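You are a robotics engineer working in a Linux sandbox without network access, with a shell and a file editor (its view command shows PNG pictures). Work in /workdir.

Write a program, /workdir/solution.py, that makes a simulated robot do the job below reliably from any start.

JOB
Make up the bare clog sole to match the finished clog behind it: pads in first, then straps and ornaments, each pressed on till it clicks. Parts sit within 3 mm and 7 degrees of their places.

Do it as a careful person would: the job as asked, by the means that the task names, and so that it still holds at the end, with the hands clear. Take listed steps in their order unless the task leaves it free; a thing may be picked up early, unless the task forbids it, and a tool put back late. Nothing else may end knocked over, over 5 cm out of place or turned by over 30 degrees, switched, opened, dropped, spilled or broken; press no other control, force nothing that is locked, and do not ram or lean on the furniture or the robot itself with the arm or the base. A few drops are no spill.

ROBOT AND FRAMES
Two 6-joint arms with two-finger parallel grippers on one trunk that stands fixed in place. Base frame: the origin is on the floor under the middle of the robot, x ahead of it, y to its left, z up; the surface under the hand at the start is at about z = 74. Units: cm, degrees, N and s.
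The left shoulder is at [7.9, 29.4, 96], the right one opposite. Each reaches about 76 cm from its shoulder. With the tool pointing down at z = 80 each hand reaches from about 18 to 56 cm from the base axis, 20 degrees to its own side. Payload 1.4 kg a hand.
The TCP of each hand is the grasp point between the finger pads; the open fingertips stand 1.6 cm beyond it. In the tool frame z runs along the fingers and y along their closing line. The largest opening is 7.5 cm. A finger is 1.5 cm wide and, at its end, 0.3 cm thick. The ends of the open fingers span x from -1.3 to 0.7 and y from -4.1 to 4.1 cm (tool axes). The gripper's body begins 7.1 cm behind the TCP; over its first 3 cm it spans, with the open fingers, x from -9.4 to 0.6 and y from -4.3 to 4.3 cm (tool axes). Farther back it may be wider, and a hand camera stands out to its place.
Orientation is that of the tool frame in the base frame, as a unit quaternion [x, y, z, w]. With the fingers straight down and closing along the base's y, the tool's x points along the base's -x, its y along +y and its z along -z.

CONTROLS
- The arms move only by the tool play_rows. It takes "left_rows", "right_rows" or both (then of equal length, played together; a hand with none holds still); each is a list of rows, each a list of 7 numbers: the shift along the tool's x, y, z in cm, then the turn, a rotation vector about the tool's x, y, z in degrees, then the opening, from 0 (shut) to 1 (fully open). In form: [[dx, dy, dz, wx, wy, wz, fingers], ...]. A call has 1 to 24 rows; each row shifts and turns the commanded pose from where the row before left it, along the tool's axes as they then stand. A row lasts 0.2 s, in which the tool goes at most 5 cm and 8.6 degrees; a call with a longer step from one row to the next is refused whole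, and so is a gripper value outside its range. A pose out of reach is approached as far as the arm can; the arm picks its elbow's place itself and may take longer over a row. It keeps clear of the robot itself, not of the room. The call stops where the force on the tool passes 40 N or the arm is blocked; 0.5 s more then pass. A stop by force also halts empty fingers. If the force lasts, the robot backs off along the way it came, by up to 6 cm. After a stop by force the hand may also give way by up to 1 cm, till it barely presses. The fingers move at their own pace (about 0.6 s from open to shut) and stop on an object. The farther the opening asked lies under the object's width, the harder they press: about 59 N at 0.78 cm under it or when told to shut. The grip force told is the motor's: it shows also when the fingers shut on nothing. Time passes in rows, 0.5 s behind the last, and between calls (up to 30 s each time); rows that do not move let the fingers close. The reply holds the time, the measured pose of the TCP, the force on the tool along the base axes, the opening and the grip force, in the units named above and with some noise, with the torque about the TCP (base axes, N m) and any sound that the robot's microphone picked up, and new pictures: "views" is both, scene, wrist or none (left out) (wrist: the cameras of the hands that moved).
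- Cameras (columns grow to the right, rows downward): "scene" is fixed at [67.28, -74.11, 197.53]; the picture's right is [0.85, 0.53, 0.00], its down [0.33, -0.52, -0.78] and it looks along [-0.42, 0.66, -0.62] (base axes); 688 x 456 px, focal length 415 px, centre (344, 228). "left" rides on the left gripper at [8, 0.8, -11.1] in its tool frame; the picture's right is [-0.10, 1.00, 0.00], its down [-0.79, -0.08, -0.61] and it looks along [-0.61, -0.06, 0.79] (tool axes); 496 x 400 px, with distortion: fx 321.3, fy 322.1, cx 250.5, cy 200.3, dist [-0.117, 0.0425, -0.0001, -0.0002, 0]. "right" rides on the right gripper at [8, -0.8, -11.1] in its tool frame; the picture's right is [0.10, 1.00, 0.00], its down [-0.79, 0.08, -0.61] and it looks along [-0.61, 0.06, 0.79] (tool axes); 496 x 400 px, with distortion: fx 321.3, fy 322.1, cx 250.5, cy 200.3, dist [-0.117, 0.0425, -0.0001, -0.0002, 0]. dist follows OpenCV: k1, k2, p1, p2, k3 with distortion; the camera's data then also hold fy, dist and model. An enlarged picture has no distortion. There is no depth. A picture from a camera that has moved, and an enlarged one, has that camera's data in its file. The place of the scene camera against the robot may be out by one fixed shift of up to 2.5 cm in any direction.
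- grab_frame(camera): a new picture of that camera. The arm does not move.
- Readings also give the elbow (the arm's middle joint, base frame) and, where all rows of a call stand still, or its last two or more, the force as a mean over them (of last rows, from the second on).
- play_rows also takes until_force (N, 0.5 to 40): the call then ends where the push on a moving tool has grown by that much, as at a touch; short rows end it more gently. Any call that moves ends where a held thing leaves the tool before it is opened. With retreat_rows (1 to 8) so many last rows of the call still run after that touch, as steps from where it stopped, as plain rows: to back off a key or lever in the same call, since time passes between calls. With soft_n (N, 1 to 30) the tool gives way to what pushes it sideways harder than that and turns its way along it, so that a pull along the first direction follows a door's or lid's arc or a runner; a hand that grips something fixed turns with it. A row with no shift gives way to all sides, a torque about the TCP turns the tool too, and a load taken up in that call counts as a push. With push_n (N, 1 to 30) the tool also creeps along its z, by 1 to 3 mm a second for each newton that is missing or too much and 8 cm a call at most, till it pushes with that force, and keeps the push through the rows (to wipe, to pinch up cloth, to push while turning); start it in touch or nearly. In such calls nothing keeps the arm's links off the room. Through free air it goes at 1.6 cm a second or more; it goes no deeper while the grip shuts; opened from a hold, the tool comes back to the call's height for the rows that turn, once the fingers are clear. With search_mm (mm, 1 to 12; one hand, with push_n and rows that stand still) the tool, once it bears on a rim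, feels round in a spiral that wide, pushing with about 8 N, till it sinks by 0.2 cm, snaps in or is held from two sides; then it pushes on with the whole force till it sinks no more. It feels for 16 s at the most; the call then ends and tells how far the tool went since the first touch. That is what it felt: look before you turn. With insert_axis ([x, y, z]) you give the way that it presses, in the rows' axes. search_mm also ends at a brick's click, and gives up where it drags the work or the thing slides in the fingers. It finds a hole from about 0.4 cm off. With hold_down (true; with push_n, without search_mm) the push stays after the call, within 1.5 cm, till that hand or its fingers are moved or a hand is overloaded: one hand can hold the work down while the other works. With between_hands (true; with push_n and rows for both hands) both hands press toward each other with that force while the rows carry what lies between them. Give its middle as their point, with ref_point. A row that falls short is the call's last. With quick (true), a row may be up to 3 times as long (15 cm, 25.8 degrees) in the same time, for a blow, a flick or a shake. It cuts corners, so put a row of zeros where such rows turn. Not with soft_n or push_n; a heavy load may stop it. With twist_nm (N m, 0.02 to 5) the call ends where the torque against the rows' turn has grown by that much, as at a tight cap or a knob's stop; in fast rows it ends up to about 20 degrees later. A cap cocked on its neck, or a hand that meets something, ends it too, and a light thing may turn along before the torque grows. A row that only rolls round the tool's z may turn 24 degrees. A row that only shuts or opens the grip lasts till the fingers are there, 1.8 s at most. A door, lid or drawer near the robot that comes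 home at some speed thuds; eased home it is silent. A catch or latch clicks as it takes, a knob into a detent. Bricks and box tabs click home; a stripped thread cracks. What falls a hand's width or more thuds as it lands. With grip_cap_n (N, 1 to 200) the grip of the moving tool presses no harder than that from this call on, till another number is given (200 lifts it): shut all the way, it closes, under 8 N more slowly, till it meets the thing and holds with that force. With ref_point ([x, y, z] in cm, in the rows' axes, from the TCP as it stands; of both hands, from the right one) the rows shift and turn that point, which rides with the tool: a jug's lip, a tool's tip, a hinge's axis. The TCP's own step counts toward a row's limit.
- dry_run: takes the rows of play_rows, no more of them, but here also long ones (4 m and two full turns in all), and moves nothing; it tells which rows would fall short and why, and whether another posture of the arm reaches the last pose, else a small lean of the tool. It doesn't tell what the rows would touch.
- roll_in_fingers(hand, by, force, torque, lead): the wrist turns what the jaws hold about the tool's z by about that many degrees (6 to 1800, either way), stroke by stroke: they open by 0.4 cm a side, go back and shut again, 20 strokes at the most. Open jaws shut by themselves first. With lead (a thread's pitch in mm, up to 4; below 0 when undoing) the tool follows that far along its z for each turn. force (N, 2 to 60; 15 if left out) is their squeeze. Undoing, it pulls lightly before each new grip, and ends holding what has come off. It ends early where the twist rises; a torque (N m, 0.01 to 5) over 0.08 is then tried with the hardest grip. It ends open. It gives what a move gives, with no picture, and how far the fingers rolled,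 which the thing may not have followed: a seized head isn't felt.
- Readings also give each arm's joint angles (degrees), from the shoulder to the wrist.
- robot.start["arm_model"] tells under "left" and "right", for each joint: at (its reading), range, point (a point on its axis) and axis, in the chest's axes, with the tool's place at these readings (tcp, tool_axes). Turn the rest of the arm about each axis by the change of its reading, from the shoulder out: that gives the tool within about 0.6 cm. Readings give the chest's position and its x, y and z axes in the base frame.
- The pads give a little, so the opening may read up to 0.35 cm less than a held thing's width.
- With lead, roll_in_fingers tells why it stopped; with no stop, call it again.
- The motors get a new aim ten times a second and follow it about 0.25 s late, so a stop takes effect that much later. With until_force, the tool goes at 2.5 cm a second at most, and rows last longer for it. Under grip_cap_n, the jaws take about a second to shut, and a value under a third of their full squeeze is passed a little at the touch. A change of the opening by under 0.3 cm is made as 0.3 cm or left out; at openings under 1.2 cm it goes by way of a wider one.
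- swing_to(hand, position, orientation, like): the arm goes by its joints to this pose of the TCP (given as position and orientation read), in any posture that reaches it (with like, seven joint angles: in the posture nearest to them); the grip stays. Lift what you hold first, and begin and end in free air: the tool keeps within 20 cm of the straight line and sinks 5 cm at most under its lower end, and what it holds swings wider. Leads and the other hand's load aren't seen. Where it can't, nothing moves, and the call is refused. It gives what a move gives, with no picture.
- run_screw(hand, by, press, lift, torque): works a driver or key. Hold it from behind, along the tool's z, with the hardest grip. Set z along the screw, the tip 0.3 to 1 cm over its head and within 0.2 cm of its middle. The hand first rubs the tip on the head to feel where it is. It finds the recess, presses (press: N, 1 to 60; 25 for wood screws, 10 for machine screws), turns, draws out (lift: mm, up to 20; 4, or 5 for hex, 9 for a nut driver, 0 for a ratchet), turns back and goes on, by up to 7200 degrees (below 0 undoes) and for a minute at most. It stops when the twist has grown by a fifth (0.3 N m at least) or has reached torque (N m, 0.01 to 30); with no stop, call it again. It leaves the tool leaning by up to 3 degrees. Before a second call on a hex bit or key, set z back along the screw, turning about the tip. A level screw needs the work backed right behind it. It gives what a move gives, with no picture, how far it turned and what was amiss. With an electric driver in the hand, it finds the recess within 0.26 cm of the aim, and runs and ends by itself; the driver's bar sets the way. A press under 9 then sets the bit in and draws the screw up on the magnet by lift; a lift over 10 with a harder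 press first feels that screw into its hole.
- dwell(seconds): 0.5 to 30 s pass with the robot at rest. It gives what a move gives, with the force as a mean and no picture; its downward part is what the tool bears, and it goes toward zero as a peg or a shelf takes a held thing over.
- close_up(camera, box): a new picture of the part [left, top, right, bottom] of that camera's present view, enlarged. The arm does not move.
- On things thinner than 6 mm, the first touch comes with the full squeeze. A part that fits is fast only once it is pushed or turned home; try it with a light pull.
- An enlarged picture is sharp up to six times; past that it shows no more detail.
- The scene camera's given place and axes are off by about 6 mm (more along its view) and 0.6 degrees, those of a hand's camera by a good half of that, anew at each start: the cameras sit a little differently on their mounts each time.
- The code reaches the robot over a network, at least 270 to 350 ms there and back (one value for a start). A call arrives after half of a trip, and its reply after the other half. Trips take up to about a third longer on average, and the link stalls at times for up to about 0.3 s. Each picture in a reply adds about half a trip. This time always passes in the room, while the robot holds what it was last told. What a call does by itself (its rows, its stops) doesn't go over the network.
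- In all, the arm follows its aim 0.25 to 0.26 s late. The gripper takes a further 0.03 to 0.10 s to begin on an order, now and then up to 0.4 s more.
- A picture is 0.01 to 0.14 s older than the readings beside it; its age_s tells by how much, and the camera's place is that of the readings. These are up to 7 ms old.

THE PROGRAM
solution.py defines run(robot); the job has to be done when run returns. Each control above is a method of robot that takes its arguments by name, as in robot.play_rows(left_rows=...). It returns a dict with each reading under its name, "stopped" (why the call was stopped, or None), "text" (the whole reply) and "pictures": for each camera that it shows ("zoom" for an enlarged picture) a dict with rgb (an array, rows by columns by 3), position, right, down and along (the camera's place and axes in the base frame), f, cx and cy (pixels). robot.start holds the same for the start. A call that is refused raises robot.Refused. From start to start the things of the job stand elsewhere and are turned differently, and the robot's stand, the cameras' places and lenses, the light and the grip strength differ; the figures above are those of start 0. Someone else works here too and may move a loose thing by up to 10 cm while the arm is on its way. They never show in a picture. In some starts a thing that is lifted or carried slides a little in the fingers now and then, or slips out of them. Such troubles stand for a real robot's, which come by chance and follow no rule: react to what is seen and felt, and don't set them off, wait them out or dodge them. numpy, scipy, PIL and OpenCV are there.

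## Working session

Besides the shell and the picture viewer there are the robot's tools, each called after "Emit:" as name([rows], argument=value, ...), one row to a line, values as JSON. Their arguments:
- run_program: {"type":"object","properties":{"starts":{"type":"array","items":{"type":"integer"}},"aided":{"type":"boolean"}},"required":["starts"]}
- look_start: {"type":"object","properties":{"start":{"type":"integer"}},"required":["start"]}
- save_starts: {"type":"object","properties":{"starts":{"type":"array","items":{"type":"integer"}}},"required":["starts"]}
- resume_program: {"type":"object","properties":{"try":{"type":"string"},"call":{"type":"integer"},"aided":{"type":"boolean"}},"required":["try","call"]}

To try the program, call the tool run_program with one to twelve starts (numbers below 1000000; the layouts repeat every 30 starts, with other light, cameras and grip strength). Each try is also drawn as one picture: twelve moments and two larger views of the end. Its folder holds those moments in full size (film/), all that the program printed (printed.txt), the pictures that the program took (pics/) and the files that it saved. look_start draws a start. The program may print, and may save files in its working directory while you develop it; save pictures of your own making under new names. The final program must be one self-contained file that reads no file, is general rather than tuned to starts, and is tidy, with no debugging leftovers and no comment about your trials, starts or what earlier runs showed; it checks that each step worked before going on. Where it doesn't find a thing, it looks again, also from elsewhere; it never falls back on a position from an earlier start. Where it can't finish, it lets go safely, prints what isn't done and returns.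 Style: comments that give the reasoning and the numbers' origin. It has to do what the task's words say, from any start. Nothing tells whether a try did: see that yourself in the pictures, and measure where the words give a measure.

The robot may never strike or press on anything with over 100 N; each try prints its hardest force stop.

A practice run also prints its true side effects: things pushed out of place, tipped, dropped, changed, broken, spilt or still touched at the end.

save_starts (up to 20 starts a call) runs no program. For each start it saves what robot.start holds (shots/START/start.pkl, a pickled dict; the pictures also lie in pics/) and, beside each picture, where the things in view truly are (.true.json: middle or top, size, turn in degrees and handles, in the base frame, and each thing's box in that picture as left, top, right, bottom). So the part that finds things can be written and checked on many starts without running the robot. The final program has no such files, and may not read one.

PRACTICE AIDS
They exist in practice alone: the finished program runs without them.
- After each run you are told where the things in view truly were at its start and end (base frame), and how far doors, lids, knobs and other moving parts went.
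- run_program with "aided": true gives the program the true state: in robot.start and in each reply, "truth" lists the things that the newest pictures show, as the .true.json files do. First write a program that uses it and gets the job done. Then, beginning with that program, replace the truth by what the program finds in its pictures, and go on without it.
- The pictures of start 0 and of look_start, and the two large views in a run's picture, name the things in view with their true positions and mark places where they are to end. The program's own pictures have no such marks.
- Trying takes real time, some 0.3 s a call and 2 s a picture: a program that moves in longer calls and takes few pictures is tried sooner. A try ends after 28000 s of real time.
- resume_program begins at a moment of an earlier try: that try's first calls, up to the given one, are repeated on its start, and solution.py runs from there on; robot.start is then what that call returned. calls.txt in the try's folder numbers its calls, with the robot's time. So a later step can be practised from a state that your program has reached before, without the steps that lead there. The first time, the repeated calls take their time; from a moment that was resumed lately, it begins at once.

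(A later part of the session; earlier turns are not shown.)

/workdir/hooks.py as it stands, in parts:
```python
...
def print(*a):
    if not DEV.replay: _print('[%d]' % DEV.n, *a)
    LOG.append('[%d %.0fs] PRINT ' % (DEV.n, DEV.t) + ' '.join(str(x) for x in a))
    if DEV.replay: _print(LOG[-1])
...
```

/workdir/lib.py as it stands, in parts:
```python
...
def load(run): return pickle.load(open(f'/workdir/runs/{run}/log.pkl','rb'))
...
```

```bash
cd /workdir; cat > t37.py <<'EOF'
import pickle,glob,sys,numpy as np
np.set_printoptions(suppress=True,precision=2,linewidth=200)
R=sum((pickle.load(open(f,'rb')) for f in glob.glob(f'runs/{sys.argv[1]}*/res.pkl')),[])
for k in sorted({r[0] for r in R}):
    E=np.array([r[3] for r in R if r[0]==k]); lat=np.linalg.norm(E[...,:2],axis=2); rms=lambda a:np.sqrt((a**2).mean(0))
    print(k,len(E),'\n lat',rms(lat),'\n z  ',rms(E[...,2]),'\n rot',rms(np.linalg.norm(E[...,3:5],axis=2)),'\n yaw',rms(E[...,5])[[0,4,8,14]],'max z',np.abs(E[:,4:15,2]).max(), 'by r',[(r0,round(float(np.sqrt(np.mean([(r[3][5:15,:3]**2).sum(1) for r in R if r[0]==k and r[1]==r0]))),2)) for r0 in (57,50,44,32)])
print(sorted({(r[1],round(r[2]/10)*10) for r in R}))
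EOF
python3 t37.py 022
```

```text
A 18 
 lat [0.11 0.11 0.11 0.12 0.12 0.12 0.14 0.13 0.1  0.14 0.13 0.11 0.12 0.13 0.1  0.07] 
 z   [0.57 0.38 0.29 0.25 0.28 0.32 0.42 0.44 0.47 0.4  0.34 0.34 0.34 0.33 0.3  0.2 ] 
 rot [0.39 0.33 0.32 0.3  0.28 0.29 0.39 0.35 0.32 0.29 0.3  0.3  0.29 0.31 0.23 0.17] 
 yaw [0.17 0.15 0.1  0.11] max z 1.1012562047051802 by r [(57, 0.57), (50, 0.33), (44, nan), (32, 0.19)]
B 18 
 lat [0.16 0.13 0.12 0.14 0.13 0.13 0.1  0.1  0.11 0.14 0.1  0.08 0.1  0.06 0.07 0.05] 
 z   [0.38 0.26 0.25 0.27 0.25 0.22 0.22 0.22 0.21 0.19 0.19 0.18 0.19 0.16 0.13 0.13] 
 rot [0.34 0.34 0.33 0.4  0.38 0.34 0.22 0.21 0.26 0.27 0.34 0.32 0.33 0.33 0.28 0.12] 
 yaw [0.18 0.15 0.09 0.12] max z 0.6747381803712784 by r [(57, 0.22), (50, 0.27), (44, nan), (32, 0.14)]
C 18 
 lat [0.11 0.07 0.08 0.1  0.09 0.11 0.09 0.08 0.09 0.12 0.12 0.09 0.09 0.08 0.07 0.03] 
 z   [0.34 0.23 0.17 0.17 0.16 0.22 0.18 0.17 0.16 0.17 0.19 0.13 0.12 0.12 0.12 0.1 ] 
 rot [0.32 0.27 0.33 0.38 0.31 0.33 0.23 0.24 0.22 0.23 0.47 0.44 0.38 0.37 0.28 0.07] 
 yaw [0.16 0.16 0.13 0.11] max z 0.6782217952811038 by r [(57, 0.21), (50, 0.22), (44, nan), (32, 0.11)]
D 18 
 lat [0.09 0.1  0.11 0.1  0.1  0.09 0.07 0.07 0.08 0.15 0.13 0.12 0.09 0.1  0.09 0.04] 
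 z   [0.44 0.26 0.18 0.15 0.16 0.12 0.15 0.12 0.14 0.18 0.21 0.17 0.16 0.2  0.19 0.07] 
 rot [0.24 0.26 0.28 0.26 0.24 0.28 0.26 0.24 0.24 0.25 0.39 0.39 0.26 0.3  0.31 0.09] 
 yaw [0.14 0.18 0.08 0.1 ] max z 0.5310520737125302 by r [(57, 0.21), (50, 0.22), (44, nan), (32, 0.14)]
[(32, 90), (32, 100), (50, 40), (50, 50), (50, 60), (57, 40), (57, 50)]
numpy/_core/fromnumeric.py:3860: RuntimeWarning: Mean of empty slice.
  return _methods._mean(a, axis=axis, dtype=dtype,
numpy/_core/_methods.py:144: RuntimeWarning: invalid value encountered in scalar divide
  ret = ret.dtype.type(ret / rcount)
```

```bash
cd /workdir; ls; wc -l src/*.py; cat build.sh
```

```text
__pycache__
ba.pkl
build.sh
cal.pkl
dev.py
devlib.py
ed.py
exp.py
hooks.py
kin.py
lib.py
mont.py
orn.pkl
pics
raw.py
replay.py
runs
shots
sm.sh
solution.py
src
start0
straps.pkl
t1.py
t10.py
t11.py
t12.py
t13.py
t14.py
t15.py
t16.py
t17.py
t18.py
t19.py
t2.py
t20.py
t21.py
t22.py
t23.py
t24.py
t25.py
t26.py
t27.py
t28.py
t29.py
t3.py
t30.py
t31.py
t32.py
t33.py
t34.py
t35.py
t36.py
t37.py
t4.py
t5.py
t6.py
t7.py
t8.py
t9.py
tab.py
tp.py
tp2.py
tp3.py
tp4.py
tr.py
u.py
v
x1.py
x2.py
x3.py
x4.py
x5.py
  118 src/a_base.py
  254 src/b_vision.py
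  198 src/c_models.py
  335 src/d_arm.py
  116 src/e_find.py
  287 src/f_plan.py
  246 src/g_survey.py
  269 src/h_job.py
 1823 total
#!/bin/sh
# ./build.sh -> final program ; ./build.sh dev -> with logging harness
cd /workdir
if [ "$1" = dev ]; then cat src/*.py dev.py hooks.py > solution.py; else cat src/*.py > solution.py; fi
python3 -m py_compile solution.py
```

```bash
cd /workdir; cat src/a_base.py src/d_arm.py
```

```text
"""Make up a clog: two pads, three straps, three ornaments, each pressed home on the bare sole.

The fits have 0.5 mm of play while the arms are off by a centimetre, so nothing is placed by
dead reckoning. Every part and the sole have a small 3-D model that is fitted to the hand camera's
pictures; part and seat are measured in the same picture and the difference is steered to zero.
Units are cm, degrees and newtons. A pose is a 4 x 4 matrix.
"""
import cv2
import numpy as np
from scipy.optimize import least_squares
from scipy.spatial.transform import Rotation


class Setback(Exception):
    """A step didn't work out; the part is looked for afresh and tried again."""


# ----------------------------------------------------------------------------- geometry


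def rot(vector):
    """Rotation matrix of a rotation vector in degrees."""
    return cv2.Rodrigues(np.radians(np.asarray(vector, float)))[0]


def rotvec(matrix):
    return Rotation.from_matrix(matrix[:3, :3]).as_rotvec(degrees=True)


def pose(matrix=None, place=(0, 0, 0)):
    out = np.eye(4)
    if matrix is not None:
        out[:3, :3] = matrix[:3, :3]
    out[:3, 3] = place
    return out


def shift(x=0.0, y=0.0, z=0.0):
    return pose(None, (x, y, z))


def turn(x=0.0, y=0.0, z=0.0):
    return pose(rot((x, y, z)))


def step(six):
    """Pose from a shift and a rotation vector, the order of a row of play_rows."""
    return pose(rot(six[3:]), six[:3])


def unstep(matrix):
    return np.r_[matrix[:3, 3], rotvec(matrix)]


def inv(matrix):
    return pose(matrix[:3, :3].T, -matrix[:3, :3].T @ matrix[:3, 3])


def difference(goal, now):
    """Shift and turn, in the base axes, that take one pose to another."""
    return np.r_[goal[:3, 3] - now[:3, 3], rotvec(goal[:3, :3] @ now[:3, :3].T)]


def apply(matrix, points):
    return np.asarray(points, float) @ matrix[:3, :3].T + matrix[:3, 3]


def unit(vectors):
    return vectors / (np.linalg.norm(vectors, axis=-1, keepdims=True) + 1e-12)


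def heading(matrix, axis=0):
    """Direction of one of a pose's axes, seen from above."""
    return np.degrees(np.arctan2(matrix[1, axis], matrix[0, axis]))


def lean(matrix):
    """Angle between a pose's z and the vertical."""
    return np.degrees(np.arccos(np.clip(matrix[2, 2], -1, 1)))


def level(matrix):
    """The pose with the axis that is nearest to the vertical made vertical."""
    up = matrix[:3, np.abs(matrix[2, :3]).argmax()]
    return pose(rot(np.degrees(np.cross(up, (0, 0, np.sign(up[2]))))) @ matrix[:3, :3], matrix[:3, 3])


def slid_to_height(place, eye, z):
    """A thing seen from `eye`, moved along the line of sight to a height: the picture can hardly tell the two apart."""
    ray = place[:3, 3] - eye
    return shift(*ray * (z - place[2, 3]) / ray[2]) @ place


def wrap(angle, period=360.0):
    return (angle + period / 2) % period - period / 2


def nearest_rotation(matrix):
    u, _, v = np.linalg.svd(matrix)
    return u @ v


def along_line(points, gap):
    """Points about `gap` apart on a polyline, with its direction at each."""
    points = np.asarray(points, float)
    pieces = np.diff(points, axis=0)
    ends = np.r_[0, np.cumsum(np.linalg.norm(pieces, axis=1))]
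    count = max(1, round(ends[-1] / gap))
    at = (np.arange(count) + 0.5) * ends[-1] / count
    i = np.searchsorted(ends, at) - 1
    return points[i] + pieces[i] * ((at - ends[i]) / np.diff(ends)[i])[:, None], unit(pieces[i])


def ellipse(a, b, count=48):
    angle = np.linspace(0, 2 * np.pi, count, endpoint=False)
    return np.c_[a * np.cos(angle), b * np.sin(angle)]


# ----------------------------------------------------------------------------- the arms

FULL_OPENING = 7.5
TIP = 1.6                          # the fingertips stand this far beyond the TCP
JOINTS = [0, 1, 3, 4, 5, 6]        # the third of the seven listed joints never moves
# Measured by pressing on the bench and by slow sweeps to and fro: a joint's stiffness (N m per
# degree), its backlash behind the reading, and how far its command must lead before it moves.
STIFFNESS = np.radians([80, 80, 80, 10, 10, 10])
BACKLASH = np.array([0.14, 0.03, 0.01, 0.04, 0.09, 0.06])
DEAD_BAND = np.array([0.27, 0.68, 0.42, 0.38, 0.5, 0.4]) + BACKLASH
CAMERA_AT = (8.7, 0, -12)           # the middle of the camera's case, in the tool's frame
TOUCH = 3.0                        # in free air, friction alone reads as up to 2 N of downward force
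UP = np.array([0, 0, 1.0])
DOWN = turn(y=180)                 # the tool pointing down, its camera towards the robot


class Fingers:
    """The two fingers, in the tool's frame."""

    # Height, front, back and thickness of a finger's sections, from its outline in the hand camera.
    SECTIONS = ((TIP, 0.6, -0.8, 0.24), (-1.23, 0.62, -2.66, 0.74), (-6.0, 0.63, -5.77, 2.7))

    def __init__(self, gap):
        inner = gap / 2 + 0.025
        self.solids = [Solid([[(front, side * inner, z), (front, side * (inner + thick), z),
                               (back, side * (inner + min(thick, 0.3)), z), (back, side * inner, z)]
                              for z, front, back, thick in self.SECTIONS]) for side in (-1, 1)]
        box = np.array([(1, 1), (-1, 1), (-1, -1), (1, -1)]) * (5.2, max(inner + 3.3, 4.8)) + (-4.3, 0)
        self.body = Solid.prism(box, [(-9, 1), (-5.5, 1)])
        # Balls (x, y, z, radius) that cover the fingers, the gripper's body and the camera on its stalk.
        balls = []
        for z in (1.3, 0.6, -0.3, -1.3, -2.8, -4.4, -6.0):
            back, thick = np.interp(-z, [-TIP, 1.23, 6], [-0.8, -3.0, -8.0]), np.interp(-z, [-TIP, 1.23, 6], [.5, .8, 2.7])
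            balls += [(x, side * (inner + thick / 2), z, thick / 2)
                      for side in (-1, 1) for x in np.linspace(back + thick / 2, 0.6 - thick / 2, 3)]
        balls += [(x, y, -8.6, 1.6) for x in (-7.8, -4.4, -1) for y in (-2.9, 0, 2.9)]
        balls += [(-4.4, 0, z, 4.0) for z in (-12, -16, -20)]
        self.balls = np.array(balls + [(*CAMERA_AT, 2.3), (5.5, 0, -13.5, 1.5), (2, 0, -14, 1.5)])

    def look_for(self, cues, seen_at):
        others = cues.hidden
        cues.hidden = cv2.dilate(self.body.paint(cues.view, seen_at, cues.view.blank()), np.ones((41, 41)))
        for solid in self.solids:
            cues.outline(solid, seen_at, "finger")
        cues.hidden = others

    def paint(self, view, seen_at, mask):
        for solid in self.solids + [self.body]:
            solid.paint(view, seen_at, mask)
        return mask


def told_camera(picture):
    return pose(nearest_rotation(np.transpose([picture[axis] for axis in ("right", "down", "along")])), picture["position"])


class Shot:
    """A hand camera's picture together with the state of the arm that took it."""

    def __init__(self, arm, picture):
        self.arm, self.view = arm, View(picture)
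        self.joints, self.fingers = arm.q, Fingers(max(arm.gap, 0.0))
        self.part, self.held = arm.part, arm.held

    @property
    def camera(self):
        return self.arm.chain(self.joints + self.arm.offsets)[0] @ self.arm.mount

    def hidden(self, others=(), margin=3):
        """Mask of what the hand covers, and of what other things (thing, pose in the base frame) cover."""
        mask, to_camera = self.fingers.paint(self.view, inv(self.arm.mount), self.view.blank()), inv(self.camera)
        if self.part:
            self.part.paint(self.view, inv(self.arm.mount) @ self.held, mask)
        for thing, place in others:
            if apply(to_camera, place[:3, 3])[2] > 6:
                thing.paint(self.view, to_camera @ place, mask)
        return cv2.dilate(mask, np.ones((2 * margin + 1,) * 2))


class Arm:
    """One arm. It is steered by its joint angles, since its errors (offsets, friction, give) lie there.

    `q` are the angles as read and `aim` as commanded. Poses are true ones: they include the joint
    offsets and the camera's mount that calibration finds.
    """

    def __init__(self, robot, side):
        self.robot, self.side = robot, side
        start = robot.start
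        model = start["arm_model"][side]
        chest = pose(np.transpose(start["chest axes"]), start["chest position"])
        self.zero, self.range = np.array(model["at"])[JOINTS], np.array(model["range"])[JOINTS]
        self.points = apply(chest, np.array(model["point"])[JOINTS])
        self.axes = unit(np.array(model["axis"])[JOINTS] @ chest[:3, :3].T)
        self.flange = chest @ pose(nearest_rotation(np.transpose(model["tool_axes"])), model["tcp"])
        self.offsets, self.bias = np.zeros(6), np.zeros(6)
        self.q = self.aim = self.zero
        self.opening = FULL_OPENING
        self.part, self.held = None, None       # what it holds, and that part's pose in the tool's frame
        self.grip_gap = 0.0                     # the fingers' gap when they had shut on it
        self.clicked = self.stopped = False
        self.read(start)
        self.aim = self.q
        self.given_mount = self.mount = inv(self.chain(self.q)[0]) @ told_camera(start["pictures"][side])

    def links(self, angles):
        """The tool's pose, and a point on each joint's axis with its direction."""
        matrix, place, points, axes = np.eye(3), np.zeros(3), [], []
        for point, axis, angle in zip(self.points, self.axes, angles - self.zero):
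            points.append(matrix @ point + place)
            axes.append(matrix @ axis)
            matrix = matrix @ rot(axis * angle)
            place = points[-1] - matrix @ point
        return pose(matrix, place) @ self.flange, points, axes

    def chain(self, angles):
        """The tool's pose, and its shift and turn (base axes) for a degree of each joint."""
        tool, points, axes = self.links(angles)
        return tool, np.c_[np.radians(np.cross(axes, tool[:3, 3] - points)), axes].T

    def allows(self, q, margin):
        """Whether the arm can take these angles with `margin` degrees to spare."""
        tool, points, _ = self.links(q)
        upper, camera = unit(points[2] - points[1]), apply(tool, CAMERA_AT) - points[1]
        # Near its full stretch the elbow can't steer the tool any more. Folded up, it brings the
        # camera to the upper arm, and the robot halts when their middles are 5 cm apart.
        return ((q > self.range[:, 0] + margin).all() and (q < self.range[:, 1] - margin).all()
                and q[2] > 16 + 2.5 * margin
                and np.linalg.norm(camera - upper * np.clip(camera @ upper, -6, 26)) > 6 + margin / 3)

    def tool(self, q=None):
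        return self.chain(self.offsets + (self.q if q is None else q))[0]

    def solve(self, goal, near=None, margin=4.0):
        """Readings at which the tool has this pose; None if that is within `margin` degrees of a joint's end."""
        if near is None:
            out = goal[:3, 3] - self.points[0]
            bearing = np.degrees(np.arctan2(out[1], out[0]))
            near = (bearing * self.axes[0, 2], 35, 80, 55, 90, wrap(heading(goal, 1) - 90 - bearing))
        angles, weights = near + self.offsets, np.array([1, 1, 1, 0.3, 0.3, 0.3])
        for _ in range(14):
            tool, rates = self.chain(angles)
            miss, rates = difference(goal, tool) * weights, rates * weights[:, None]
            if np.linalg.norm(miss) < 0.002:
                return angles - self.offsets if self.allows(angles - self.offsets, margin) else None
            change = np.linalg.solve(rates.T @ rates + 1e-5 * np.eye(6), rates.T @ miss)
            angles = angles + change * min(1, 25 / np.abs(change).max())
        return None

    def read(self, reply):
        """Take in a reply. Joint angles and the tool's pose are both rounded, so they are merged."""
        side = self.side
        q = np.array(reply[side + "_joint angles"])[JOINTS]
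        told = pose(Rotation.from_quat(reply[side + "_orientation"]).as_matrix(), reply[side + "_position"])
        tool, rates = self.chain(q)
        weights = 0.05 / np.array([0.012, 0.012, 0.012, 0.06, 0.06, 0.06])
        rates, miss = rates * weights[:, None], difference(told, tool) * weights
        q = q + np.linalg.solve(rates.T @ rates + np.eye(6), rates.T @ miss)
        self.q = np.clip(self.q, q - BACKLASH, q + BACKLASH)
        self.told, self.gap = told, reply[side + "_grip_width"]
        self.load = reply[side + "_wrist_force"][2]        # how hard the tool bears down
        self.listen(reply)

    def listen(self, reply):
        self.clicked |= any(sound in str(reply.get("heard")) for sound in ("snap", "click"))
        return reply

    def play(self, aims, opening=None):
        """Command these joint angles, a row each."""
        self.opening = self.opening if opening is None else float(np.clip(opening, 0, FULL_OPENING))
        aims = list(aims)
        while aims:
            rows, last = [], self.aim
            while aims and len(rows) < 24:
                share = 1.0
                while True:      # a row may go 5 cm and 8.6 degrees
                    aim = last + share * (aims[0] - last)
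                    row = unstep(inv(self.chain(last)[0]) @ self.chain(aim)[0])
                    if np.linalg.norm(row[:3]) < 4.8 and np.linalg.norm(row[3:]) < 8.4:
                        break
                    share *= 0.7
                if share == 1.0:
                    aims.pop(0)
                rows.append([*map(float, row), self.opening / FULL_OPENING])
                last = aim
            reply = self.robot.play_rows(**{self.side + "_rows": rows})
            self.aim = last
            self.read(reply)
            self.stopped = reply["stopped"] or "out of reach" in reply["text"]
            if self.stopped:     # the robot has then put its command where the tool is
                self.aim, self.bias, aims = self.q, np.zeros(6), []
            if self.part and self.gap < 0.5 * self.grip_gap:
                self.part.lose(self.tool()[:3, 3])
                self.part = None
                raise Setback("it slipped out of the fingers")

    def follow(self, path, opening=None, learn=True):
        """Go through these angles, each command leading by the joint's dead band."""
        start, lead, aims = self.q, (self.aim - self.q - self.bias) / DEAD_BAND, []
        for before, q in zip([start] + path, path):
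            lead = np.clip(np.clip(lead, -1, 1) + (q - before) / 0.06, -1, 1)
            aims.append(q + self.bias + lead * DEAD_BAND)
        self.play(aims, opening)
        if learn and not self.stopped:
            # A joint that has moved shows where the middle of its dead band lies in this posture.
            moved = (np.abs(self.q - start) > 0.2) & (np.abs(lead) == 1)
            self.bias = self.bias + 0.3 * moved * np.clip(path[-1] - self.q, -1.5, 1.5)

    def line(self, goal, pace):
        """Readings along the straight way to a pose, `pace` cm apart; None if a part of it is out of reach."""
        here, q, path = self.tool(), self.q, []
        way = unstep(inv(here) @ goal)
        count = int(np.ceil(max(np.linalg.norm(way[:3]) / pace, np.linalg.norm(way[3:]) / (3 * pace), 1)))
        for i in range(count):
            q = self.solve(here @ step(way * (i + 1) / count), q, margin=1.0)
            if q is None:
                return None
            path.append(q)
        return path

    def glide(self, goal, pace=1.0):
        path = self.line(goal, pace)
        if path is None:
            raise Setback("a straight move is out of reach")
        self.follow(path)

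    def nudge(self, goal, force=0.0, loose=False):
        """A small step of the command towards a pose, and so much more force downwards.

        Every command comes with a random error that grows with its length, so the last millimetres
        are made in steps of 1.5 mm at most, which take up the dead band bit by bit. Turning back jerks
        a stretched arm up or down, so a `loose` step leaves 2 mm sideways and 1 degree as they are.
        """
        tool, rates = self.chain(self.q + self.offsets)
        miss = difference(goal, tool)
        for part, let_be, most in ((miss[:2], 0.2, 0.15), (miss[2:3], 0, 0.15), (miss[3:], 1, 0.5)):
            size = np.linalg.norm(part) + 1e-9
            part *= np.clip(0.7 * (size - loose * let_be), 0, most) / size
        self.play([self.aim + np.linalg.solve(rates, miss) + self.push_lead(tool[:3, 3], force * -UP)])

    def lower_to(self, goal):
        """Come down on a pose from 4 mm above it, till its height is right to 0.7 mm or the tool bears on something."""
        self.glide(shift(z=0.4) @ goal)
        for _ in range(20):
            miss = difference(goal, self.tool())
            if abs(miss[2]) < 0.07 and np.linalg.norm(miss[:2]) < 0.35 or self.load > 2 * TOUCH:
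                break
            self.nudge(goal, loose=True)

    def touch_down(self, farthest):
        """Go straight down till the tool bears on something; tells whether it did within so many cm."""
        start, fell = self.tool(), np.inf
        for _ in range(30):
            sunk = start[2, 3] - self.tool()[2, 3]
            if self.load > TOUCH and fell < 0.07 or self.clicked or sunk > farthest:
                break
            self.nudge(shift(z=-sunk - 0.3) @ start, loose=True)
            fell = start[2, 3] - self.tool()[2, 3] - sunk
        return self.load > TOUCH

    def tips(self):
        """The front and back corners of the fingers' ends, midway between the two."""
        return apply(self.tool(), [(x, 0, TIP) for x in Fingers.SECTIONS[0][1:3]])

    def press(self, point, hardest):
        """Bear down on a point, 3 N harder at a time, till it clicks; then ease off.

        The robot gives up once its command leads by 14 cm or 22 degrees, which a leaning tool at full
        stretch reaches at 20 N. So the last of the force is given a little along the fingers, which
        loads the wrist less; at a quarter of the downward force it doesn't slide the sole.
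        """
        base, along = self.aim, self.tool()[:3, 2] * (1, 1, 0)
        leads = [self.push_lead(point, 0.7 * max(force - 10, 0) * along - force * UP) for force in range(3, hardest + 1, 3)]
        eased = base - leads[0] * 0.7
        for lead in leads:
            if self.clicked:
                break
            self.play([base + lead] * 2)
            if self.stopped:
                return
        self.play([self.aim + (eased - self.aim) * share for share in (0.4, 0.7, 1, 1)])

    def push_lead(self, point, force):
        """How far the commands must lead for the tool to bear on a point with just this force."""
        tool, rates = self.chain(self.q + self.offsets)
        moment = np.cross(point - tool[:3, 3], force) / 100
        return (np.degrees(rates[:3]).T @ force / 100 + rates[3:].T @ moment) / STIFFNESS

    def set_fingers(self, opening):
        self.play([self.aim] * 4, opening)      # they take 0.6 s, and may start 0.4 s late

    def shoot(self):
        """A picture at rest: if the arm has crept on since its last reading, it is read again."""
        for again in (True, True, False):
            picture = self.listen(self.robot.grab_frame(camera=self.side))["pictures"][self.side]
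            if not again or np.linalg.norm((told_camera(picture) @ inv(self.given_mount) - self.told)[:3, 3]) < 0.16:
                return Shot(self, picture)
            self.play([self.aim])

    def zoom(self, shot, point, width):
        """An enlarged picture, `width` cm across, around a point that `shot` shows."""
        seen = apply(inv(shot.camera), point)
        size = shot.view.size * np.clip(width * shot.view.focal[0] / seen[2] / shot.view.size[0], 0.2, 1)
        corner = np.clip(shot.view.project(seen) - size / 2, 0, shot.view.size - size)
        box = [int(k) for k in (*corner, *(corner + size))]
        return Shot(self, self.listen(self.robot.close_up(camera=self.side, box=box))["pictures"]["zoom"])


def calibrate(arms, sightings, finger_fits):
    """Fit each arm's six joint offsets and its camera's mount; returns the sole's pose and the worst miss.

    Every sighting (shot, fit) shows the same level sole of known height. The spreads are those of the
    robot's description: offsets of some degrees, a camera some millimetres and half a degree off.
    """
    spread = np.r_[[2.0] * 6, [0.35] * 3, [0.4] * 3]
    noise = np.array([0.05, 0.05, 0.05, 0.17, 0.17, 0.12])
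    first = sightings[-1][0].camera @ sightings[-1][1].pose

    def misses(x):
        for arm, values in zip(arms, x[3:].reshape(-1, 12) * spread):
            arm.offsets, arm.mount = values[:6], arm.given_mount @ step(values[6:])
        sole = shift(x[0], x[1], BENCH_Z + SOLE_HEIGHT) @ turn(z=x[2])
        out = [unstep(inv(sole) @ shot.camera @ fit.pose) / noise for shot, fit in sightings]
        # The fingers' outline ties the camera to the fingertips much better than it tells a turn.
        out += [unstep(shift(z=-TIP) @ arm.mount @ fit.pose @ shift(z=TIP)) / (0.015, 0.015, 0.015, 0.5, 0.5, 0.3)
                for arm, fit in finger_fits]
        return np.concatenate(out + [x[3:]])

    result = least_squares(misses, np.r_[first[:2, 3], heading(first), np.zeros(12 * len(arms))],
                           loss="soft_l1", f_scale=2.0, max_nfev=25)
    left = misses(result.x)[:6 * len(sightings)].reshape(-1, 6) * noise
    x, y, yaw = result.x[:3]
    return shift(x, y, BENCH_Z + SOLE_HEIGHT) @ turn(z=yaw), np.linalg.norm(left[:, :3], axis=1).max()
```

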